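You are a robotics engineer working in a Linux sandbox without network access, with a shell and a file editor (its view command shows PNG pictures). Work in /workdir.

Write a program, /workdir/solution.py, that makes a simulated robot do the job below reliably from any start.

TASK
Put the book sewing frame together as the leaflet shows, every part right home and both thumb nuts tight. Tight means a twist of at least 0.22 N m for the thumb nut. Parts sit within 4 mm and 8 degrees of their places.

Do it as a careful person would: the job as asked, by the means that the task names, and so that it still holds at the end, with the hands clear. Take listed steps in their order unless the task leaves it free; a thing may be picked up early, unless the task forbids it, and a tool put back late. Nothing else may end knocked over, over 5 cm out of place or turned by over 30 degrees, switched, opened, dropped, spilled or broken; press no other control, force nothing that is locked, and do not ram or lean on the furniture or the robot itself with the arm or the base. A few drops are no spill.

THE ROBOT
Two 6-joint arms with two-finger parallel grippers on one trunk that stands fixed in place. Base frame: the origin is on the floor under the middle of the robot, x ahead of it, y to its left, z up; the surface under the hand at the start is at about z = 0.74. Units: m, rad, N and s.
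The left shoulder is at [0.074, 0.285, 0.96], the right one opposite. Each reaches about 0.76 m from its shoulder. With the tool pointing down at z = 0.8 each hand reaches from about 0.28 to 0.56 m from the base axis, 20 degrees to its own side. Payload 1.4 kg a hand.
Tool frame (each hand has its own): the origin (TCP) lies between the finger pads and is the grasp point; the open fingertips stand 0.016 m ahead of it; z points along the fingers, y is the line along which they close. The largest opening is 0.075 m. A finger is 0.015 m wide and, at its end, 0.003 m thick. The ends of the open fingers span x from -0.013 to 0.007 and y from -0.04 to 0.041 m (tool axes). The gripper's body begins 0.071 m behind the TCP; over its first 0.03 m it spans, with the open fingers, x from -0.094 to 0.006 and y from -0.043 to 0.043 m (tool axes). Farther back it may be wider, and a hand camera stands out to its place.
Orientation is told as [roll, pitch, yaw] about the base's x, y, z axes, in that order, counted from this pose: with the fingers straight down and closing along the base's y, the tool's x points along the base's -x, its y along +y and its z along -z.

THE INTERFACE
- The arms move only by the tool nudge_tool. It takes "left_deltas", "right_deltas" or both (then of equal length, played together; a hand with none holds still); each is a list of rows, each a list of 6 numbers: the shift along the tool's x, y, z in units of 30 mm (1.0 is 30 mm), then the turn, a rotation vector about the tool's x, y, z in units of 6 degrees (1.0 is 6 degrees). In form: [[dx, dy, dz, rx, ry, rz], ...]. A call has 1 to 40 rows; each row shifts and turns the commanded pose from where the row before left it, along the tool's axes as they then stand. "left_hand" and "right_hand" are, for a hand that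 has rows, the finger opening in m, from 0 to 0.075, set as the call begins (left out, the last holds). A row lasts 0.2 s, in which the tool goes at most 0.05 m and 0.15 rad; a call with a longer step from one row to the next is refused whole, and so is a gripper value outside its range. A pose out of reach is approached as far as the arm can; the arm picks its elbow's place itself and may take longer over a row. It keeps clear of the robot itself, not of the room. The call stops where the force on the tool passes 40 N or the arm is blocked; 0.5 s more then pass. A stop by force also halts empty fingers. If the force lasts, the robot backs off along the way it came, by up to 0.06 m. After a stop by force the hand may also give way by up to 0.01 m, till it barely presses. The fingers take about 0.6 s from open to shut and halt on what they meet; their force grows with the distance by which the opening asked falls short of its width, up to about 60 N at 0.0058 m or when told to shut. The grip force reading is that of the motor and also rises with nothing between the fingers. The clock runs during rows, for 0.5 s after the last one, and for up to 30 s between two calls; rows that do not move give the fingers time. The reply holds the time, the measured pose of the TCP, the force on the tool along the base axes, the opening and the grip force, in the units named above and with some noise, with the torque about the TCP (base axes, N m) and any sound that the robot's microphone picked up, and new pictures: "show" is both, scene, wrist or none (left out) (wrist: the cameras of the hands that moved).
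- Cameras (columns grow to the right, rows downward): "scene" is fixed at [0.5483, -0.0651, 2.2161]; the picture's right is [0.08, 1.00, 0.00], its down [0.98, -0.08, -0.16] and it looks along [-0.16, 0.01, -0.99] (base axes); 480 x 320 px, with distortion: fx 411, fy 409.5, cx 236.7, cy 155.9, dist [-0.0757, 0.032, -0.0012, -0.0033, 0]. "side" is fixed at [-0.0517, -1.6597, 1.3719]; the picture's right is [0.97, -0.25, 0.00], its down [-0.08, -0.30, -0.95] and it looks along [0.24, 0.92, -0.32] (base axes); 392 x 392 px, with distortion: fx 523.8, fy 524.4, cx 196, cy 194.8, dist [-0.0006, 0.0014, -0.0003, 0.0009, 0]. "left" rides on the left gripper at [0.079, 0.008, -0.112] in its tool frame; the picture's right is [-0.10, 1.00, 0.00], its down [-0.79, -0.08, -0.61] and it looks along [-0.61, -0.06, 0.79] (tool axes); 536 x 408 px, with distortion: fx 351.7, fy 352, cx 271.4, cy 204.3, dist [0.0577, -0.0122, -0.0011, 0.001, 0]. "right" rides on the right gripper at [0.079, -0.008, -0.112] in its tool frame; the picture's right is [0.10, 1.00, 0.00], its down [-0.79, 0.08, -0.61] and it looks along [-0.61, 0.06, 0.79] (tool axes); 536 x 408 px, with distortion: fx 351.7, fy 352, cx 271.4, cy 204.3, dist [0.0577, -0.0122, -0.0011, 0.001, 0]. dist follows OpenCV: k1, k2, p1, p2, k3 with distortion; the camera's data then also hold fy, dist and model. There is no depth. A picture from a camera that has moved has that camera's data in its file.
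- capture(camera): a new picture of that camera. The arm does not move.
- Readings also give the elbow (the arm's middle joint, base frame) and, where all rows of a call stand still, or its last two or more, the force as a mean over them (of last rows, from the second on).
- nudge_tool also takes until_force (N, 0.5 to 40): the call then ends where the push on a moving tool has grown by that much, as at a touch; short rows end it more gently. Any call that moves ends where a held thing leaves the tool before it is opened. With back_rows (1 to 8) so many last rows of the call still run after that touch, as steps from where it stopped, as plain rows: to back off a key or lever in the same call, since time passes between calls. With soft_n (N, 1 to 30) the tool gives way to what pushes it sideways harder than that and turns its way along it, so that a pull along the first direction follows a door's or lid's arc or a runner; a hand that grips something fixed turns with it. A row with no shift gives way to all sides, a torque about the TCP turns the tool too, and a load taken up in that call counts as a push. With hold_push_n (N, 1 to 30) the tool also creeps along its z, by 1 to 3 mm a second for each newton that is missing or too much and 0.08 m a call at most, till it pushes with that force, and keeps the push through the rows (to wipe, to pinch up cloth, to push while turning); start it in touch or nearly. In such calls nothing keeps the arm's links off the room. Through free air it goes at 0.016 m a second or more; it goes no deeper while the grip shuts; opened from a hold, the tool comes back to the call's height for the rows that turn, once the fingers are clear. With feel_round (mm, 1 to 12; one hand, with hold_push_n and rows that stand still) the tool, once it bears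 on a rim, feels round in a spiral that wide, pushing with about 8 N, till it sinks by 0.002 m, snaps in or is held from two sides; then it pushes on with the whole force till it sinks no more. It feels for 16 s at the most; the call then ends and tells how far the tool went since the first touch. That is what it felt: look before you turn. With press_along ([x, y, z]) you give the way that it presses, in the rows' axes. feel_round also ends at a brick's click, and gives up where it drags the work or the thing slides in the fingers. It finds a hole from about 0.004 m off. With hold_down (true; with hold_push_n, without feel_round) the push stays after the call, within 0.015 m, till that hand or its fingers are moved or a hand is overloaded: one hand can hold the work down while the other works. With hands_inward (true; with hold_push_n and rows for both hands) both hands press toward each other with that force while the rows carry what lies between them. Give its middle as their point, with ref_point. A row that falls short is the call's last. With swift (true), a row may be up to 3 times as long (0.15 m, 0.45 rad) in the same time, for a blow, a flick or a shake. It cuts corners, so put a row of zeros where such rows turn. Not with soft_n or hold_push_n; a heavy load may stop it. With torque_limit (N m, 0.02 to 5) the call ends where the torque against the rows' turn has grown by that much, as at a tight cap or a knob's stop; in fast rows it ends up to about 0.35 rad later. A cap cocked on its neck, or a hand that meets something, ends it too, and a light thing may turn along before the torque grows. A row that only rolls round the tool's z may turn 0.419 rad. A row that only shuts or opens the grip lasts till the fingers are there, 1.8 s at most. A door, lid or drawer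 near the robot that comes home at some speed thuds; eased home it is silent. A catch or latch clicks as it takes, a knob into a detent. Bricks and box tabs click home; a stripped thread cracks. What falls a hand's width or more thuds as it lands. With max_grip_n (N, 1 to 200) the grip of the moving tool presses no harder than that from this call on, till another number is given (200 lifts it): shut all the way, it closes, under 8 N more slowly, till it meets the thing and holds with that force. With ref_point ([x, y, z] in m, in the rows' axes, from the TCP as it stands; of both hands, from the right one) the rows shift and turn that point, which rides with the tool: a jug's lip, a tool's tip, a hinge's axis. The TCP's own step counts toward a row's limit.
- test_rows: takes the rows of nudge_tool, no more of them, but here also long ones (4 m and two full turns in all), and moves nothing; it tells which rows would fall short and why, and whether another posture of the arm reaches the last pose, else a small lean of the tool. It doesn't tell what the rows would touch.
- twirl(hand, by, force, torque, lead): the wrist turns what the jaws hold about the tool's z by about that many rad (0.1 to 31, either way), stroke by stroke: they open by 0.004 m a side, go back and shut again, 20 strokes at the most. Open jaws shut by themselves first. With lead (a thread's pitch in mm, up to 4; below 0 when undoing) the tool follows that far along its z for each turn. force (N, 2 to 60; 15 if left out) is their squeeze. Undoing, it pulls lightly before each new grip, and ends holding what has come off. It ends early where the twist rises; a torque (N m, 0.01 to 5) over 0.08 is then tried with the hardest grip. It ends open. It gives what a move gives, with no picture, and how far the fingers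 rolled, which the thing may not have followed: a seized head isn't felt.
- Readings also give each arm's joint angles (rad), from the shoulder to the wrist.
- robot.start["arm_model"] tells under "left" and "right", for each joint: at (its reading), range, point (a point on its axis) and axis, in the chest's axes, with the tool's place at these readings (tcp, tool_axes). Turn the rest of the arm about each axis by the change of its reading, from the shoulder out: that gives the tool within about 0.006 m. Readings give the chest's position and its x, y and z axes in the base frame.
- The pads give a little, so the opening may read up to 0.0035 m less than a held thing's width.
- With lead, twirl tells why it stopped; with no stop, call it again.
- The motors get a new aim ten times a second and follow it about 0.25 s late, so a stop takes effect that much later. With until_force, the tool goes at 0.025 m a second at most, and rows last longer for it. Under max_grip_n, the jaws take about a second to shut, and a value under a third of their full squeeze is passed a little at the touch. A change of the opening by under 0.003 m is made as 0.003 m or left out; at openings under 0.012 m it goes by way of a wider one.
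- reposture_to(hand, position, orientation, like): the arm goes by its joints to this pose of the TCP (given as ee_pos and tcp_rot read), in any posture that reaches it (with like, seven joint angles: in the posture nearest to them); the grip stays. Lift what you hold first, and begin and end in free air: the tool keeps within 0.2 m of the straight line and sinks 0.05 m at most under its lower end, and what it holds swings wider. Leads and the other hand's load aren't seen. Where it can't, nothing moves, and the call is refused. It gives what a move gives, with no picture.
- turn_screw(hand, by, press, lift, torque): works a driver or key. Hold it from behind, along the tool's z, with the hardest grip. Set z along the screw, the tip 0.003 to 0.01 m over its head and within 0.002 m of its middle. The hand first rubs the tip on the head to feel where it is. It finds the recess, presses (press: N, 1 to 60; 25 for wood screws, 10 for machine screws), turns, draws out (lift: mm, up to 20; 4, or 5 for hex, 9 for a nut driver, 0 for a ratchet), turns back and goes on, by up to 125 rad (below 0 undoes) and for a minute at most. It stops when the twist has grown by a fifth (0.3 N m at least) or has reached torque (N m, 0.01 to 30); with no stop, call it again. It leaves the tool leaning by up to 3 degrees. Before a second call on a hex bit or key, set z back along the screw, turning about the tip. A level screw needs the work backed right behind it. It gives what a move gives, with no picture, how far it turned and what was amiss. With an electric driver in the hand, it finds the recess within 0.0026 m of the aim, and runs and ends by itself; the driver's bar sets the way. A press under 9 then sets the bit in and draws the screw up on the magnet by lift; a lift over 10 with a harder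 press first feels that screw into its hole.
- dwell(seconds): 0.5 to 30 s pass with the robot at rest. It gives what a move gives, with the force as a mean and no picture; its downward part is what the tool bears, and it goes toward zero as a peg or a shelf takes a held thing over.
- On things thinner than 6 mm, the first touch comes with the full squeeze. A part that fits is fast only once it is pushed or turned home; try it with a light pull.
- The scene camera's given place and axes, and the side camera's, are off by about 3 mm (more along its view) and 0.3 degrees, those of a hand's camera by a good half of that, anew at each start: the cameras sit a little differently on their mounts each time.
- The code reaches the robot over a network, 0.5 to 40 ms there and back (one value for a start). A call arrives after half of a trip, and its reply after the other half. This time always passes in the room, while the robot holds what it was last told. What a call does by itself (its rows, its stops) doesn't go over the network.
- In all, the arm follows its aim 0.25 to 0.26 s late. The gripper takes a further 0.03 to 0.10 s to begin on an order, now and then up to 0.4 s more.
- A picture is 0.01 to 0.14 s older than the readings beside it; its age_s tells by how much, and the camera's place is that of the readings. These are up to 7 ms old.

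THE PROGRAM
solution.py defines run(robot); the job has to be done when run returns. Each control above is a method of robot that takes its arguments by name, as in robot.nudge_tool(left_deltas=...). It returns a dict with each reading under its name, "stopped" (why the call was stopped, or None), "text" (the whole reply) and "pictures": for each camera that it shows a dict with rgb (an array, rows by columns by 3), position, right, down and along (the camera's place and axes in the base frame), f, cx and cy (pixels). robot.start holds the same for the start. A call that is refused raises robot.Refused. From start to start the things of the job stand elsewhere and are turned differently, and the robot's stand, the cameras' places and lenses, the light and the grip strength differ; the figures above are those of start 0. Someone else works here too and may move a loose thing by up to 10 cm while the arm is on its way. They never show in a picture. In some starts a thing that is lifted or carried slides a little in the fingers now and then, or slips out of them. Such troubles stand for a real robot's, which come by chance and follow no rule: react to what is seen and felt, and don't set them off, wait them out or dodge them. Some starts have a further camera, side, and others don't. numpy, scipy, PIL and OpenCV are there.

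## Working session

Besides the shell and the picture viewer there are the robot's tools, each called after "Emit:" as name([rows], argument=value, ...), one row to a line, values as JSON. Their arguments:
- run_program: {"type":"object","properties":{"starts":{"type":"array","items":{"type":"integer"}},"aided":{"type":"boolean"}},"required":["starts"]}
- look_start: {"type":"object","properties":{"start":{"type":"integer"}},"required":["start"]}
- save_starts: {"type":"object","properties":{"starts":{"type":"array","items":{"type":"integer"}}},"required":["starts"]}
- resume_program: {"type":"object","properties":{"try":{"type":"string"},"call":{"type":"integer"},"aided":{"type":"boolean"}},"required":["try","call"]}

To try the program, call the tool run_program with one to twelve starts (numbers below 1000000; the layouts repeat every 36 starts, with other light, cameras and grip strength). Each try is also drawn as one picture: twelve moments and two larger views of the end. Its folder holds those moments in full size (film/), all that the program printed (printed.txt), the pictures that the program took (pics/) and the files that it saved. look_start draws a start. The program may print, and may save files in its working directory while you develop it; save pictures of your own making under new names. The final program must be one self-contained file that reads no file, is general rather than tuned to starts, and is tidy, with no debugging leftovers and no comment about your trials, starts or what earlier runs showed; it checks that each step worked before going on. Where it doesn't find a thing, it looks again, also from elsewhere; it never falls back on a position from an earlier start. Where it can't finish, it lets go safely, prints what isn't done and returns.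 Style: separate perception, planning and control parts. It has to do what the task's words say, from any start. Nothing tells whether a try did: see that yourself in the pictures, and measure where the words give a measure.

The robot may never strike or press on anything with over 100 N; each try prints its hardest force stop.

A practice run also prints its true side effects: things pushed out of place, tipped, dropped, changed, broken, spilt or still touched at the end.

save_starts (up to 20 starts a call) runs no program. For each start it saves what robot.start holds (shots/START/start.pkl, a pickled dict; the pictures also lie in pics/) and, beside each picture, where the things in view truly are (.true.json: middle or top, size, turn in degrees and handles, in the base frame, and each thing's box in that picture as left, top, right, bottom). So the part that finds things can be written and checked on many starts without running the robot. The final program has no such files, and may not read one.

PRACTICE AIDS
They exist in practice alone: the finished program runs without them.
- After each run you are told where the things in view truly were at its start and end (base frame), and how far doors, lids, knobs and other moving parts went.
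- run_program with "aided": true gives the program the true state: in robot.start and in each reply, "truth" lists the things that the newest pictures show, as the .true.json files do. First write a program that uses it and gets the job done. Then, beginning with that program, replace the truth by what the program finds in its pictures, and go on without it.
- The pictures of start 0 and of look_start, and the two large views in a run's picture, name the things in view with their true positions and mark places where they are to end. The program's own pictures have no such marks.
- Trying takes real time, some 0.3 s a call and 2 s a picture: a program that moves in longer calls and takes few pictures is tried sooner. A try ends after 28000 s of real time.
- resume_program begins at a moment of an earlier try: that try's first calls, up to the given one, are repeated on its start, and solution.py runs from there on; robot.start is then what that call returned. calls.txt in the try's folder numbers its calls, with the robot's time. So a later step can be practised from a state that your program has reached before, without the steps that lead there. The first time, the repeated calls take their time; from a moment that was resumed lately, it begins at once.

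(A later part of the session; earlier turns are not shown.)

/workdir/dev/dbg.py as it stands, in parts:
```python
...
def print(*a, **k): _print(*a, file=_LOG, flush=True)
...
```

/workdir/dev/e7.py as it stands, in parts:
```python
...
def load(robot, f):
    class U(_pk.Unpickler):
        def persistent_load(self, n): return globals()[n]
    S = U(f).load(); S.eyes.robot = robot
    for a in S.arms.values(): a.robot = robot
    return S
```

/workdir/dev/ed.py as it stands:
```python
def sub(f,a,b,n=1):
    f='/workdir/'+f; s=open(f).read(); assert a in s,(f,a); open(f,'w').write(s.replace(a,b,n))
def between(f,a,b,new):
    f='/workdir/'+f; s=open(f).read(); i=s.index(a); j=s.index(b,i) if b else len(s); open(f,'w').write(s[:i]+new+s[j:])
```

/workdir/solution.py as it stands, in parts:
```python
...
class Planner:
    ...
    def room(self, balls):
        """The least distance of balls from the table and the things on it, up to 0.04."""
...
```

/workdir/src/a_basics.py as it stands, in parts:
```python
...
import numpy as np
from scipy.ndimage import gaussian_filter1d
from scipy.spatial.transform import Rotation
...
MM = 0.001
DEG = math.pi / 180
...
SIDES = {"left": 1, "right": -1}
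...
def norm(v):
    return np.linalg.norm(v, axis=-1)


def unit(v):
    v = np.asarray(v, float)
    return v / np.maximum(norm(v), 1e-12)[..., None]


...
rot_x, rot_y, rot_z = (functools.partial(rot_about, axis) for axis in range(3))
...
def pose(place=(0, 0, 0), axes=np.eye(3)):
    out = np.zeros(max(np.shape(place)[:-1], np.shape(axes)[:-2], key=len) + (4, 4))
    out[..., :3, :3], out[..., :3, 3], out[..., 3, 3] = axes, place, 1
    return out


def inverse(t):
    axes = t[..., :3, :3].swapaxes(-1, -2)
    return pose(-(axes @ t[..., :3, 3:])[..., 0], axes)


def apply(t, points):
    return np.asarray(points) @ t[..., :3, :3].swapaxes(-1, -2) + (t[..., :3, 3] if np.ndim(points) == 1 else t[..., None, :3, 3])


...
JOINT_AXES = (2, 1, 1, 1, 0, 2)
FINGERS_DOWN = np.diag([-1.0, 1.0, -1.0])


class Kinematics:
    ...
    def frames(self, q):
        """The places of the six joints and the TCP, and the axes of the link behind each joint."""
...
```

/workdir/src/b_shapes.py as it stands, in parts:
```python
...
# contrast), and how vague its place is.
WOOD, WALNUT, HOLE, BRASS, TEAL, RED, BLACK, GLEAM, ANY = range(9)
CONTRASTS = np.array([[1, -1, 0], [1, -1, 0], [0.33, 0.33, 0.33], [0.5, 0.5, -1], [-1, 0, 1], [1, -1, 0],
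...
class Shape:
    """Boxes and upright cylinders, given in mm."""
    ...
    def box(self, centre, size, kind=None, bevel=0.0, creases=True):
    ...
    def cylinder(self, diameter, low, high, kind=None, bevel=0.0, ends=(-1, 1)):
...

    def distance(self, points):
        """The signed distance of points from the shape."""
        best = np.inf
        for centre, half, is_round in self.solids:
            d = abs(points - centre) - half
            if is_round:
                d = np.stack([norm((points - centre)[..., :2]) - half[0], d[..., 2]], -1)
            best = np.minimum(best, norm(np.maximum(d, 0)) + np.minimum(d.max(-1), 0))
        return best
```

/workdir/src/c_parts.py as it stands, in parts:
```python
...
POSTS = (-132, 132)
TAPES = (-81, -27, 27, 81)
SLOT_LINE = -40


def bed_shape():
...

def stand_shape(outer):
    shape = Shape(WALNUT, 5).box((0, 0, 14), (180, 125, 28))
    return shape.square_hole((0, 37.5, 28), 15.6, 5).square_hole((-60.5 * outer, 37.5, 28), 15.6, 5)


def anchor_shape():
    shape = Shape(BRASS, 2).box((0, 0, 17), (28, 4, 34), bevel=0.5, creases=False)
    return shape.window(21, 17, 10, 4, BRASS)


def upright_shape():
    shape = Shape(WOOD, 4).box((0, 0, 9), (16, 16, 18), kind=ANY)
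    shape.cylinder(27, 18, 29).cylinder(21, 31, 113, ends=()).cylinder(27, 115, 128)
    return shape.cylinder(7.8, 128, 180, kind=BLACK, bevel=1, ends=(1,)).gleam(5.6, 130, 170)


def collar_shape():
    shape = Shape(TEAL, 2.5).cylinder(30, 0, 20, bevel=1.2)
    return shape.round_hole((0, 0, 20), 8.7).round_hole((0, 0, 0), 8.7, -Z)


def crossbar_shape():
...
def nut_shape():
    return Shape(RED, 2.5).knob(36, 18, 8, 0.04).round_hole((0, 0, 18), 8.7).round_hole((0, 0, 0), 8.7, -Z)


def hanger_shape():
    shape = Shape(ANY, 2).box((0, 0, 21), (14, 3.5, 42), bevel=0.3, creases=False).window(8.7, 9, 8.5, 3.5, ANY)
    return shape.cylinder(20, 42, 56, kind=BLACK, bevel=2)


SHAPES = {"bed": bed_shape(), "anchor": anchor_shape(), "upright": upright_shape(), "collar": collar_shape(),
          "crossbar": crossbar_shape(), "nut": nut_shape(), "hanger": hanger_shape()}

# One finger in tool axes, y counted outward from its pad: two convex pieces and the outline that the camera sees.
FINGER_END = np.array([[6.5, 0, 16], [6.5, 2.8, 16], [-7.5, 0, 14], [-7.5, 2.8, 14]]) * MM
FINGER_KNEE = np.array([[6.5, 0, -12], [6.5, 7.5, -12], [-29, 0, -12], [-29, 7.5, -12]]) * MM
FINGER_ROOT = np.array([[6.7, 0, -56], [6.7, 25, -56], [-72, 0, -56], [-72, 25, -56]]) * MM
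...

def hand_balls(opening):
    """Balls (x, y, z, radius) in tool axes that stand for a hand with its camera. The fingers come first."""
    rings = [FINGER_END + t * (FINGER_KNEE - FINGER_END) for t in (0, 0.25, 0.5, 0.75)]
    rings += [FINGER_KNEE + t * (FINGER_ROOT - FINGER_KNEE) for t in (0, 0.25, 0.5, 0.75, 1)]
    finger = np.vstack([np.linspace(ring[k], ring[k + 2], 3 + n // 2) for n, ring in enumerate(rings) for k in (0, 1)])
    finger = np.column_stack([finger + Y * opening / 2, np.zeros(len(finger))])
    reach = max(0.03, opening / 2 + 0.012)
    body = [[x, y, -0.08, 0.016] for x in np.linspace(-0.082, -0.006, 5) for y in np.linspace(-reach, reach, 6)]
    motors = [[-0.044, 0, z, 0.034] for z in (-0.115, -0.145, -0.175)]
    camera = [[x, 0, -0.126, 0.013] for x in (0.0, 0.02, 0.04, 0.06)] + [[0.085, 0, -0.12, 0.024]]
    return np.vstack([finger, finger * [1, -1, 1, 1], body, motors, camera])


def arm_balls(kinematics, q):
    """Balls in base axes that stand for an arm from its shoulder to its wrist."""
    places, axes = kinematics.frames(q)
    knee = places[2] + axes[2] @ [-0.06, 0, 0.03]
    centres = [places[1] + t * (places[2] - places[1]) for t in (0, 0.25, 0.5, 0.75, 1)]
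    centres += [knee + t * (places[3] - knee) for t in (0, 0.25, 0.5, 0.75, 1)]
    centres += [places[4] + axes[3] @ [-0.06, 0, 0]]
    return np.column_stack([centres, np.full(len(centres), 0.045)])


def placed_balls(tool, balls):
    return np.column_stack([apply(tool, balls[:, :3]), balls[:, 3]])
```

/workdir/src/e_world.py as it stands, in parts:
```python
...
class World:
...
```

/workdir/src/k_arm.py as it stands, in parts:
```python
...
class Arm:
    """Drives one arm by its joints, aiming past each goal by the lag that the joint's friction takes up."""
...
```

```bash
cd /workdir/dev && python - <<'E'
from ed import *
between('src/c_parts.py','SHAPES = {','# One finger in tool axes','''def leaflet_shape():
    """The printed side of the folded card, which leans back from its lower edge."""
    return Shape(PAPER, 12).box((0, 0, LEAFLET_HEIGHT / 2), (420, 1, LEAFLET_HEIGHT), creases=False)


def symmetries(count, height=None):
    """Turns about z, and the same upside down for a part of the given height whose ends are alike."""
    turns = pose(axes=rot_z(2 * math.pi * np.arange(count) / count))
    return turns if height is None else np.concatenate([turns, turns @ pose(height * MM * Z, rot_x(math.pi))])


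# rests: the tilts about x, in degrees, at which the thing lies still. A grip closes along a line (None: any line
# square to z) on one of the holds, and the pads can bear between two heights.
Grip = namedtuple("Grip", "line width holds low high")
Kind = namedtuple("Kind", "count shape symmetries rests grip")
KINDS = {
    "bed": Kind(1, bed_shape(), symmetries(1), (0,), None),
    "stand": Kind(2, stand_shape(), symmetries(2), (0,), None),
    "leaflet": Kind(1, leaflet_shape(), symmetries(1), (-LEAFLET_LEAN,), None),
    "crossbar": Kind(1, crossbar_shape(), symmetries(2, 16), (0, 90),
                     Grip(Y, 28, [(x, 0, 8) for x in (0, -20, 20, -40, 40)], 0, 16)),
    "upright": Kind(2, upright_shape(), symmetries(4), (90, 0), Grip(None, 27, [(0, 0, 121)], 115, 128)),
    "collar": Kind(2, collar_shape(), symmetries(16, 20), (0, 90), Grip(None, 30, [(0, 0, 10)], 0, 20)),
    "nut": Kind(2, nut_shape(), symmetries(16, 18), (0, 90), Grip(None, 36, [(0, 0, 9)], 0, 18)),
    "anchor": Kind(4, anchor_shape(), symmetries(2), (90, 0), Grip(X, 28, [(0, 0, 28), (0, 0, 19)], 0, 34)),
    "hanger": Kind(4, hanger_shape(), symmetries(2), (79, 0, 180), Grip(None, 20, [(0, 0, 50)], 42, 56)),
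}

# A seat's place along the slot line and above the bed's underside, how far the part slides to get there, and the
# kind of thing that takes it. The steps stand in the leaflet's order.
Seat = namedtuple("Seat", "kind x level depth base")
STEPS = [[Seat("anchor", x, 14, 12, "bed") for x in sorted(TAPES, key=abs)],
         [Seat("upright", x, 8, 18, "bed") for x in POSTS],
         [Seat("collar", x, 136, 52, "upright") for x in POSTS],
         [Seat("crossbar", 0, 156, 32, "bed")],
         [Seat("nut", x, 179, 9, "upright") for x in POSTS],
         [Seat("hanger", x, 130, 42, "crossbar") for x in TAPES]]
SEATS = [seat for step in STEPS for seat in step]


def seat_on_bed(seat):
    return pose(np.array([seat.x, SLOT_LINE, seat.level]) * MM)


def stand_load(outer):
    """What a stand carries at the start, and where. Its two forms mirror each other."""
    places = (("collar", 61.5, -35.6, 28), ("upright", 61.5, 37.5, 10), ("anchor", 0, -37.5, 16),
              ("anchor", -60.5, -37.5, 16))
    return [(kind, pose(np.array([outer * x, y, z]) * MM)) for kind, x, y, z in places]


''')
between('src/c_parts.py','def stand_shape','def anchor_shape','''def stand_shape():
    return Shape(WALNUT, 5).box((0, 0, 14), (180, 125, 28))


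''')
sub('src/c_parts.py','SLOT_LINE = -40\n','SLOT_LINE = -40\nLEAFLET_HEIGHT, LEAFLET_LEAN = 282, 20\n')
between('src/c_parts.py','def hand_balls',None,'''def hand_balls(opening):
    """Balls (x, y, z, radius) in tool axes that stand for a hand with its camera, in groups of 14."""
    rings = [FINGER_END + t * (FINGER_KNEE - FINGER_END) for t in (0, 0.2, 0.45, 0.7)]
    rings += [FINGER_KNEE + t * (FINGER_ROOT - FINGER_KNEE) for t in (0, 0.25, 0.5, 0.75, 1)]
    finger = np.vstack([np.linspace(ring[k], ring[k + 2], 7) for ring in rings for k in (0, 1)])
    finger = np.column_stack([finger + Y * opening / 2, 0.08 * np.maximum(-finger[:, 2] - 0.012, 0)])
    reach = max(0.03, opening / 2 + 0.012)
    body = [[x, y, -0.082, 0.021] for x in np.linspace(-0.082, -0.006, 4) for y in np.linspace(-reach, reach, 7)]
    camera = [[x, 0, -0.126, 0.018] for x in np.linspace(-0.01, 0.07, 10)] + [[0.085, 0, -0.12, 0.029]]
    motors = [[-0.044, 0, z, 0.04] for z in (-0.115, -0.145, -0.175)]
    return np.vstack([finger, finger * [1, -1, 1, 1], body, camera, motors]).reshape(-1, 14, 4)


def arm_balls(kinematics, q):
    """14 balls in base axes that stand for an arm from its shoulder to its wrist."""
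    places, axes = kinematics.frames(q)
    knee = places[2] + axes[2] @ [-0.06, 0, 0.03]
    centres = [places[1] + t * (places[2] - places[1]) for t in np.linspace(0.2, 1, 5)]
    centres += [knee + t * (places[3] - knee) for t in np.linspace(0, 1, 8)]
    centres = np.stack(centres + [places[4] + axes[3] @ [-0.06, 0, 0]], -2)
    return np.concatenate([centres, np.full(centres.shape[:-1] + (1,), 0.048)], -1)


def placed_balls(tool, balls):
    centres = apply(tool, balls.reshape(-1, 4)[:, :3]).reshape(tool.shape[:-2] + balls.shape[:-1] + (3,))
    return np.concatenate([centres, np.broadcast_to(balls[..., 3:], centres.shape[:-1] + (1,))], -1)


''')
between('src/b_shapes.py','WOOD, WALNUT','Solid = ','''WOOD, WALNUT, HOLE, BRASS, TEAL, RED, BLACK, GLEAM, PAPER, ANY = range(10)
CONTRASTS = np.array([[1, -1, 0], [1, -1, 0], [0.33, 0.33, 0.33], [0.5, 0.5, -1], [-1, 0, 1], [1, -1, 0],
                      [0, -1, 0], [0, 0, 1], [0, 0, 1], [0, 0, 0]], np.float32)
VAGUENESS = np.array([0.3, 0.3, 0.2, 0.3, 0.25, 0.25, 0.3, 0.9, 4, 0.35]) * MM

''')
between('src/b_shapes.py','    def distance(self, points)',None,'''
''')
sub('src/k_arm.py','FINGERS_DOWN = np.diag([-1.0, 1.0, -1.0])\n','')
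E
cd /workdir; tail -c 300 src/b_shapes.py | cat -A | tail -5
cat > src/h_plan.py <<'E'
# ======================================================================================================
# Planning
# ======================================================================================================

LOWEST_JOINTS = np.array([-1.9, -0.9, 0.55, -1.46, -1.4, -1.98])
HIGHEST_JOINTS = np.array([1.9, 1.95, 2.72, 1.49, 1.4, 1.98])
EASY_JOINTS = np.array([[-1.5, -0.5, 1.5, -1.1, -0.3, -1.4], [1.5, 1.6, 2.4, 1.2, 0.3, 1.4]])
TRUNK = Shape(BLACK, 1000).box((0, 0, 830), (326, 860, 126)).cylinder(130, 0, 860).cylinder(80, 860, 1700)
FAR = 0.04


class Room:
    """Tells how far groups of balls are from a set of bodies, each a shape with its pose."""

    def __init__(self, bodies):
        solids = [(placed @ pose(solid.centre), *solid[1:]) for shape, placed in bodies for solid in shape.solids]
        placed, self.half, self.round = (np.array(column) for column in zip(*solids))
        self.back = inverse(placed)

    @staticmethod
    def _distance(points, half, is_round):
        x, y, z = np.moveaxis(abs(points), -1, 0)
        x, y = np.where(is_round, np.sqrt(x * x + y * y), x), np.where(is_round, 0, y)
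        x, y, z = x - half[..., 0], y - half[..., 1], z - half[..., 2]
        return np.sqrt(sum(np.maximum(d, 0) ** 2 for d in (x, y, z))) + np.minimum(np.maximum(np.maximum(x, y), z), 0)

    def clearance(self, balls):
        """For balls[case, group, member], the least distance in each case, up to FAR."""
        middles = balls[..., :3].mean(2)
        radii = (norm(balls[..., :3] - middles[:, :, None]) + balls[..., 3]).max(2)
        rough = self._distance(apply(self.back, middles.reshape(-1, 3)), self.half[:, None], self.round[:, None])
        rough = rough.reshape(-1, *radii.shape)
        solid, case, group = np.nonzero(rough - radii < np.minimum((rough + radii).min((0, 2)), FAR)[:, None])
        near, least = balls[case, group], np.full(len(balls), FAR)
        fine = self._distance(apply(self.back[solid], near[..., :3]), self.half[solid, None], self.round[solid, None])
        np.minimum.at(least, case, (fine - near[..., 3]).min(1))
        return least


def shape_balls(shape, placed):
    points = apply(placed, shape.surface[np.linspace(0, len(shape.surface) - 1, 84).astype(int)])
    points = points[np.argsort(points[:, np.ptp(points, axis=0).argmax()])]
    return np.column_stack([points, np.zeros(84)]).reshape(-1, 14, 4)


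def way_length(a, b):
    return norm((b - a) * [0.45, 0.4, 0.35, 0.25, 0.2, 0.14])


class Planner:
    """Postures and paths for one arm among the given bodies, with its fingers so far open and maybe a load."""

    def __init__(self, arm, level, bodies, opening, load=None):
        self.arm, self.level = arm, level
        self.room, self.trunk = Room([(TRUNK, np.eye(4))] + bodies), Room([(TRUNK, np.eye(4))])
        self.bare = hand_balls(opening)
        self.hand = np.concatenate([self.bare, shape_balls(*load)]) if load else self.bare

    def joints(self, tools):
        q = self.arm.linkage.joints(tools)
        return np.where(((q > LOWEST_JOINTS) & (q < HIGHEST_JOINTS)).all(-1, keepdims=True), q, np.nan)

    def strain(self, tools):
        """How awkward the postures for these tool poses are; infinite at the joints' limits."""
        q = self.arm.linkage.joints(tools)
        low, high = EASY_JOINTS
        beyond = np.maximum((low - q) / (low - LOWEST_JOINTS), (q - high) / (HIGHEST_JOINTS - high)).clip(0)
        return np.where((beyond < 0.9).all(-1), beyond ** 2 @ [1, 1, 3, 1, 1, 1], np.inf)

    def clearance(self, q):
        hand = placed_balls(self.arm.linkage.tool(q), self.hand)
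        limbs = arm_balls(self.arm.kinematics, q)
        balls = np.concatenate([hand, limbs[:, None]], 1)
        as_read = placed_balls(self.arm.kinematics.tool(q), self.bare[:-1])
        few = hand[:, :, 10, None]
        own = norm(few[..., :3] - limbs[:, None, :4, :3]) - few[..., 3] - limbs[:, None, :4, 3]
        return np.min([self.room.clearance(balls), (balls[..., 2] - balls[..., 3]).min((1, 2)) - self.level + 0.003,
                       1.3 * (self.trunk.clearance(as_read) - 0.006), own.min((1, 2)) - 0.01], 0)

    def crowding(self, tools):
        """How tight it gets for tools[case, stage]; infinite where the arm would touch something."""
        gaps = self.clearance(self.arm.linkage.joints(tools.reshape(-1, 4, 4))).reshape(tools.shape[:2])
        return np.where(gaps.min(1) > 0.0012, (np.maximum(1 - gaps / 0.01, 0) ** 2).mean(1), np.inf)

    def cheapest(self, tools, costs):
        """The cost and the index of the best of tools[case, stage]."""
        costs = costs + self.strain(tools).mean(1)
        order, best = np.argsort(costs), (np.inf, 0)
        for first in range(0, len(order), 16):
            some = order[first:first + 16]
            some = some[costs[some] < best[0]]
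            if not len(some):
                break
            best = min(best, *zip(costs[some] + self.crowding(tools[some]), some))
        return best

    def route(self, end, wanted=0.022):
        """Postures, one for each row, on a free way from where the arm is to the end; None if there is none."""
        ends = np.array([self.arm.q, end])
        gaps = np.maximum(self.clearance(ends), [-0.03, -0.002])

        def joined(a, b):
            path = np.linspace(a, b, math.ceil(way_length(a, b) / 0.008) + 2)[1:]
            need = (gaps - 0.0015 + 0.12 * way_length(path[:, None], ends)).min(1).clip(max=wanted)
            return all((self.clearance(path[k::4]) >= need[k::4]).all() for k in range(min(4, len(path))))

        if joined(*ends):
            return self._paced(ends)
        outs = [[[q]] + [[q, up] for up in self._raised(q) if joined(q, up)] for q in ends]
        pairs = sorted(itertools.product(*outs), key=lambda pair: self._total(pair[0] + pair[1][::-1]))
        way = next((a + b[::-1] for a, b in pairs[1:] if joined(a[-1], b[-1])), None) or self._explore(outs, joined)
        return None if way is None else self._paced(way)

    @staticmethod
    def _total(way):
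        return sum(map(way_length, way, way[1:]))

    def _raised(self, q):
        """Postures above and behind the given one."""
        tool = self.arm.linkage.tool(q)
        back = -tool[:3, 2]
        shifts = np.array([0.025 * Z, 0.06 * Z, 0.13 * Z, 0.03 * back, 0.08 * back, 0.02 * Z - 0.08 * X, 0.04 * (X + Z)])
        options = [option for option in self.joints(pose(shifts) @ tool) if np.isfinite(option).all()]
        return options + [np.clip(q - [0, lift, -bend, 0, 0, 0], LOWEST_JOINTS, HIGHEST_JOINTS)
                          for lift, bend in ((0.25, 0), (0.5, 0.1), (0.9, 0.3))]

    def _explore(self, trees, joined):
        """Grows random trees from both ends till they meet, and then cuts the corners."""
        chance = np.random.default_rng(0)
        ends = np.array([tree[0][0] for tree in trees])
        low = np.maximum(ends.min(0) - [0.4, 1.0, 0.6, 0.8, 0.6, 0.6], LOWEST_JOINTS)
        high = np.minimum(ends.max(0) + [0.4, 0.1, 0.6, 0.4, 0.6, 0.6], HIGHEST_JOINTS)
        for turn in range(900):
            mine, theirs, aim = trees[turn % 2], trees[1 - turn % 2], chance.uniform(low, high)
            branch = mine[way_length(np.array([b[-1] for b in mine]), aim).argmin()]
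            q = branch[-1] + (aim - branch[-1]) * min(1, chance.uniform(0.03, 0.15) / way_length(branch[-1], aim))
            if not joined(branch[-1], q):
                continue
            mine.append(branch + [q])
            other = theirs[way_length(np.array([b[-1] for b in theirs]), q).argmin()]
            if joined(q, other[-1]):
                way, kept = (mine[-1] + other[::-1])[::1 - 2 * (turn % 2)], [0]
                while kept[-1] < len(way) - 1:
                    k = kept[-1]
                    kept.append(next(n for n in range(len(way) - 1, k, -1) if n == k + 1 or joined(way[k], way[n])))
                return [way[k] for k in kept]
        return None

    def _paced(self, way):
        """Spaces the rows of a way: short ones near things and toward its end."""
        path = np.vstack([way[0]] + [np.linspace(a, b, math.ceil(way_length(a, b) / 0.006) + 2)[1:]
                                     for a, b in zip(way, way[1:])])
        steps = way_length(path[:-1], path[1:])
        pace = np.clip(1.4 * minimum_filter1d(self.clearance(path[1:]), 7), 0.012, 0.05)
        pace = np.minimum(pace, 0.004 + 0.8 * np.cumsum(steps[::-1])[::-1])
        times = np.concatenate([[0], np.cumsum(steps / pace + 1e-9)])
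        rows = np.linspace(0, times[-1], math.ceil(times[-1]) + 1)[1:]
        return np.column_stack([np.interp(rows, times, joint) for joint in path.T])


# ------------------------------------------------------------------------------------------------------
# Taking parts from one place to another
# ------------------------------------------------------------------------------------------------------

Transfer = namedtuple("Transfer", "cost arm grasp goal")
NO_TRANSFER = Transfer(np.inf, None, None, None)
APPROACH = 0.045
LIFT = 0.03
PAD_TIP, PAD_MIDLINE = np.array([-0.5, 0, 15]) * MM, unit([-0.35, 0, -1])


def open_width(kind):
    return (KINDS[kind].grip.width + 14) * MM


def grasps(kind, placed):
    """Tool poses, in a part's frame, for taking it as it lies, and a cost for each."""
    shape, grip, up = KINDS[kind].shape, KINDS[kind].grip, placed[2, :3]
    lines = rot_z(np.arange(24) * 15 * DEG) @ X if grip.line is None else np.array([grip.line, -grip.line])
    options = list(itertools.product(lines[abs(lines @ up) < 0.4], np.linspace(-0.72, 0.84, 14), grip.holds))
    if not options:
        return np.zeros((0, 4, 4)), np.zeros(0)
    lines, tilts, holds = (np.array(column) for column in zip(*options))
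    ahead = unit(np.cross(lines, up))
    axes = np.stack([ahead, lines, np.cross(ahead, lines)], -1) @ rot_y(-tilts) @ FINGERS_DOWN
    rise = up @ axes
    corners = np.vstack([FINGER_END, FINGER_KNEE]) + Y * open_width(kind) / 2 - PAD_TIP
    lowest = (rise @ np.vstack([corners, corners * [1, -1, 1]]).T).min(1)
    height = holds * MM @ up - (shape.surface @ up).min()
    below = np.minimum(0.009, np.maximum(height - 0.0025, 0.8 * height))
    spots = PAD_TIP + PAD_MIDLINE * ((below + lowest) / (rise @ PAD_MIDLINE))[:, None]
    tools = pose(holds * MM, axes) @ pose(-spots)
    bearing = holds[:, None] * [MM, MM, 0] + np.arange(grip.low + 0.5, grip.high)[:, None] * MM * Z
    x, _, z = np.moveaxis(apply(inverse(tools), bearing), -1, 0) / MM
    covered = ((x < 5.5) & (z < 14) & (x > 0.83 * z - 18.5)).sum(1)
    costs = 2 / np.maximum(covered, 1) + 8 * (lines @ up) ** 2 + (holds[:, 0] / 60) ** 2
    return tools[covered >= 5], costs[covered >= 5]


def staged(tools, rises, backs):
    """For each tool pose, the same raised and the same drawn back along the fingers."""
    return np.stack([pose(rise * Z) @ tools for rise in rises] + [tools @ pose(-back * Z) for back in backs], -3)


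def plan_placing(planner, tools, costs, goals, depth):
    """The cost, the grasp and the goal with which a part is best set down, or slid down by a depth."""
    placings = (goals[:, None] @ tools).reshape(-1, 4, 4)
    costs = np.tile(costs, len(goals)) + 0.6 * (placings[:, 2, 0] + 0.25) ** 2
    able = np.flatnonzero((placings[:, 2, 2] < -0.15) & np.isfinite(costs))
    if not len(able):
        return np.inf, None, None
    short = pose(min(0.005, depth / 4) * Z) @ placings[able]
    cost, k = planner.cheapest(staged(short, (0, depth + 0.01), (0.025,)), costs[able])
    return cost, tools[able[k] % len(tools)], goals[able[k] // len(tools)]


def plan_transfer(bench, kind, placed, goals, depth, bodies, bodies_then=None):
    """The best way for either arm to take a part from where it is placed to one of the goals."""
    tools, costs = grasps(kind, placed)
    options = [NO_TRANSFER]
    for arm in bench.arms.values():
        planner = Planner(arm, bench.level, bodies, open_width(kind))
        stages = staged(placed @ tools, (0, LIFT), (APPROACH / 2, APPROACH))
        picking = costs + planner.strain(stages).mean(1)
        able = np.flatnonzero(np.isfinite(picking))
        if len(able):
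            picking = picking[able] + planner.crowding(stages[able])
            planner = Planner(arm, bench.level, bodies_then or bodies, open_width(kind))
            cost, grasp, goal = plan_placing(planner, tools[able], picking, goals, depth)
            options.append(Transfer(cost, arm, grasp, goal))
    return min(options, key=lambda option: option.cost)


E
sed -i 's/import gaussian_filter1d/import gaussian_filter1d, minimum_filter1d/' src/a_basics.py
cat > dev/t6.py <<'E'
import glob,time,pickle
for f in 'a_basics b_shapes c_parts d_vision e_world f_eyes h_plan k_arm'.split(): exec(open(f'/workdir/src/{f}.py').read())
np.set_printoptions(precision=2,suppress=True,linewidth=200)
class R: start=pickle.load(open('/workdir/shots/0/start.pkl','rb'))
class B: pass
b=B(); b.world=World(); b.arms={s:Arm(R,b.world,s) for s in SIDES}; b.level=.74
for yaw in (0,15):
 for y in (0,.05,.1,.15,.2):
  for x in (.36,.40,.43,.46,.49,.52,.56,.6):
    bed=pose([x+.04,y,.74],rot_z((-90+yaw)*DEG)); out=[]; t=time.time()
    for i,step in enumerate(STEPS):
        bodies=[(KINDS['bed'].shape,bed)]+[(KINDS[s.kind].shape,bed@seat_on_bed(s)) for st in STEPS[:i] for s in st]
        cs=[]
        for s in step:
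            K=KINDS[s.kind]; tools,costs=grasps(s.kind,pose(axes=rot_x(79*DEG if s.kind=='hanger' else 0)))
            cs.append(min(plan_placing(Planner(a,.74,bodies,open_width(s.kind)),tools,costs,bed@seat_on_bed(s)@K.symmetries[:2],s.depth*MM)[0] for a in b.arms.values()))
        out.append(max(cs))
    print(yaw,y,x,np.array(out),round(time.time()-t,1))
E
python dev/t6.py
```

```text
                enter, leave = np.maximum(enter, middle - chord), np.minimum(leave, middle + chord)$
            hidden |= np.maximum(enter, 0) < np.minimum(leave, 1)$
        return hidden$
$
$
0 0 0.36 [0.18 0.16 0.14 0.25 0.16 0.99] 0.2
0 0 0.4 [0.18 0.16 0.14 0.32 0.17 0.98] 0.2
0 0 0.43 [0.19 0.17 0.15 0.45 0.17 0.98] 0.1
0 0 0.46 [0.22 0.17 0.17 0.7  0.21 0.97] 0.2
0 0 0.49 [0.25 0.2  0.19 1.   0.22 0.92] 0.1
0 0 0.52 [0.28 0.22 0.22 1.72 0.24 0.88] 0.1
0 0 0.56 [0.35 0.26 0.27  inf 0.31 0.84] 0.1
0 0 0.6 [0.45 0.32 0.32  inf 0.36 0.81] 0.1
0 0.05 0.36 [0.18 0.16 0.14 0.2  0.17 0.99] 0.2
0 0.05 0.4 [0.18 0.17 0.15 0.27 0.17 0.98] 0.2
0 0.05 0.43 [0.19 0.17 0.16 0.36 0.19 0.98] 0.2
0 0.05 0.46 [0.23 0.18 0.19 0.56 0.21 0.98] 0.1
0 0.05 0.49 [0.26 0.21 0.21 0.93 0.24 0.98] 0.1
0 0.05 0.52 [0.28 0.24 0.25 1.51 0.29 0.88] 0.1
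0 0.05 0.56 [0.36 0.28 0.31  inf 0.35 0.84] 0.1
0 0.05 0.6 [0.47 0.34 0.36  inf 0.42 0.81] 0.1
0 0.1 0.36 [0.18 0.17 0.15 0.18 0.17 0.99] 0.1
0 0.1 0.4 [0.18 0.17 0.17 0.21 0.2  0.98] 0.1
0 0.1 0.43 [0.19 0.19 0.19 0.3  0.21 0.98] 0.1
0 0.1 0.46 [0.23 0.21 0.21 0.45 0.24 0.98] 0.1
0 0.1 0.49 [0.26 0.24 0.24 0.87 0.28 0.98] 0.1
0 0.1 0.52 [0.29 0.28 0.28 1.5  0.31 0.91] 0.1
0 0.1 0.56 [0.37 0.33 0.33  inf 0.36 0.85] 0.1
0 0.1 0.6 [0.5  0.41 0.51  inf 0.62 0.81] 0.1
0 0.15 0.36 [0.18 0.17 0.15 0.18 0.17 1.  ] 0.1
0 0.15 0.4 [0.18 0.17 0.18 0.19 0.21 0.98] 0.1
0 0.15 0.43 [0.18 0.21 0.2  0.24 0.23 0.98] 0.1
0 0.15 0.46 [0.19 0.22 0.22 0.41 0.24 0.98] 0.1
0 0.15 0.49 [0.22 0.24 0.27 0.79 0.3  0.98] 0.1
0 0.15 0.52 [0.25 0.28 0.29 1.47 0.33 0.98] 0.1
0 0.15 0.56 [0.3  0.33 0.34  inf 0.38 0.79] 0.1
0 0.15 0.6 [0.35 0.45 0.58  inf 0.72 0.77] 0.1
0 0.2 0.36 [0.18 0.16 0.14 0.18 0.17 1.01] 0.1
0 0.2 0.4 [0.18 0.17 0.15 0.19 0.17 0.98] 0.1
0 0.2 0.43 [0.18 0.17 0.18 0.23 0.21 0.98] 0.1
0 0.2 0.46 [0.18 0.2  0.19 0.42 0.22 0.98] 0.1
0 0.2 0.49 [0.19 0.22 0.22 0.81 0.24 0.98] 0.1
0 0.2 0.52 [0.23 0.24 0.27 1.58 0.3  0.98] 0.1
0 0.2 0.56 [0.26 0.29 0.31  inf 0.35 0.76] 0.1
0 0.2 0.6 [0.31 0.34 0.39  inf 0.45 0.74] 0.1
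15 0 0.36 [0.18 0.16 0.14 0.25 0.17 0.98] 0.2
15 0 0.4 [0.18 0.17 0.15 0.28 0.17 0.98] 0.1
15 0 0.43 [0.19 0.17 0.18 0.32 0.21 0.98] 0.1
15 0 0.46 [0.23 0.21 0.2  0.5  0.23 0.98] 0.1
15 0 0.49 [0.26 0.23 0.22 0.6  0.25 0.82] 0.1
15 0 0.52 [0.3  0.25 0.27 0.75 0.3  0.79] 0.1
15 0 0.56 [0.35 0.3  0.32 1.46 0.35 0.76] 0.1
15 0 0.6 [0.47 0.38 0.46  inf 0.55 0.74] 0.1
15 0.05 0.36 [0.18 0.17 0.15 0.21 0.17 0.99] 0.1
15 0.05 0.4 [0.19 0.17 0.17 0.25 0.2  1.  ] 0.1
15 0.05 0.43 [0.23 0.19 0.19 0.29 0.21 0.95] 0.2
15 0.05 0.46 [0.25 0.21 0.21 0.35 0.24 0.9 ] 0.2
15 0.05 0.49 [0.27 0.24 0.26 0.55 0.3  0.86] 0.2
15 0.05 0.52 [0.3  0.28 0.29 0.71 0.33 0.83] 0.1
15 0.05 0.56 [0.36 0.33 0.34 1.19 0.38 0.79] 0.1
15 0.05 0.6 [0.6  0.5  0.65  inf 0.8  0.82] 0.1
15 0.1 0.36 [0.18 0.17 0.16 0.18 0.18 0.99] 0.2
15 0.1 0.4 [0.19 0.19 0.19 0.21 0.22 0.98] 0.2
15 0.1 0.43 [0.23 0.21 0.21 0.26 0.24 0.98] 0.2
15 0.1 0.46 [0.26 0.24 0.25 0.32 0.29 0.94] 0.1
15 0.1 0.49 [0.29 0.28 0.28 0.45 0.32 0.9 ] 0.1
15 0.1 0.52 [0.32 0.31 0.32 0.69 0.35 0.88] 0.1
15 0.1 0.56 [0.42 0.37 0.45 1.12 0.54 0.89] 0.1
15 0.1 0.6 [0.78 0.81 1.08 2.72 1.32 0.86] 0.1
15 0.15 0.36 [0.18 0.17 0.18 0.18 0.21 1.01] 0.1
15 0.15 0.4 [0.18 0.21 0.21 0.18 0.24 0.98] 0.1
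15 0.15 0.43 [0.19 0.24 0.23 0.22 0.25 0.98] 0.1
15 0.15 0.46 [0.23 0.25 0.27 0.29 0.3  0.98] 0.1
15 0.15 0.49 [0.28 0.28 0.31 0.4  0.35 0.98] 0.1
15 0.15 0.52 [0.35 0.33 0.34 0.69 0.37 0.98] 0.1
15 0.15 0.56 [0.45 0.44 0.57 1.18 0.7  0.88] 0.1
15 0.15 0.6 [0.85 1.08 1.51 3.28 1.84 0.91] 0.1
15 0.2 0.36 [0.18 0.17 0.15 0.18 0.17 1.01] 0.1
15 0.2 0.4 [0.18 0.17 0.18 0.18 0.21 0.99] 0.1
15 0.2 0.43 [0.18 0.21 0.21 0.2  0.24 0.98] 0.1
15 0.2 0.46 [0.19 0.24 0.22 0.27 0.25 0.98] 0.1
15 0.2 0.49 [0.23 0.25 0.27 0.4  0.3  0.98] 0.1
15 0.2 0.52 [0.27 0.29 0.31 0.71 0.35 0.98] 0.1
15 0.2 0.56 [0.34 0.34 0.38 1.37 0.44 0.87] 0.1
15 0.2 0.6 [0.47 0.64 0.82  inf 1.01 0.9 ] 0.1
```

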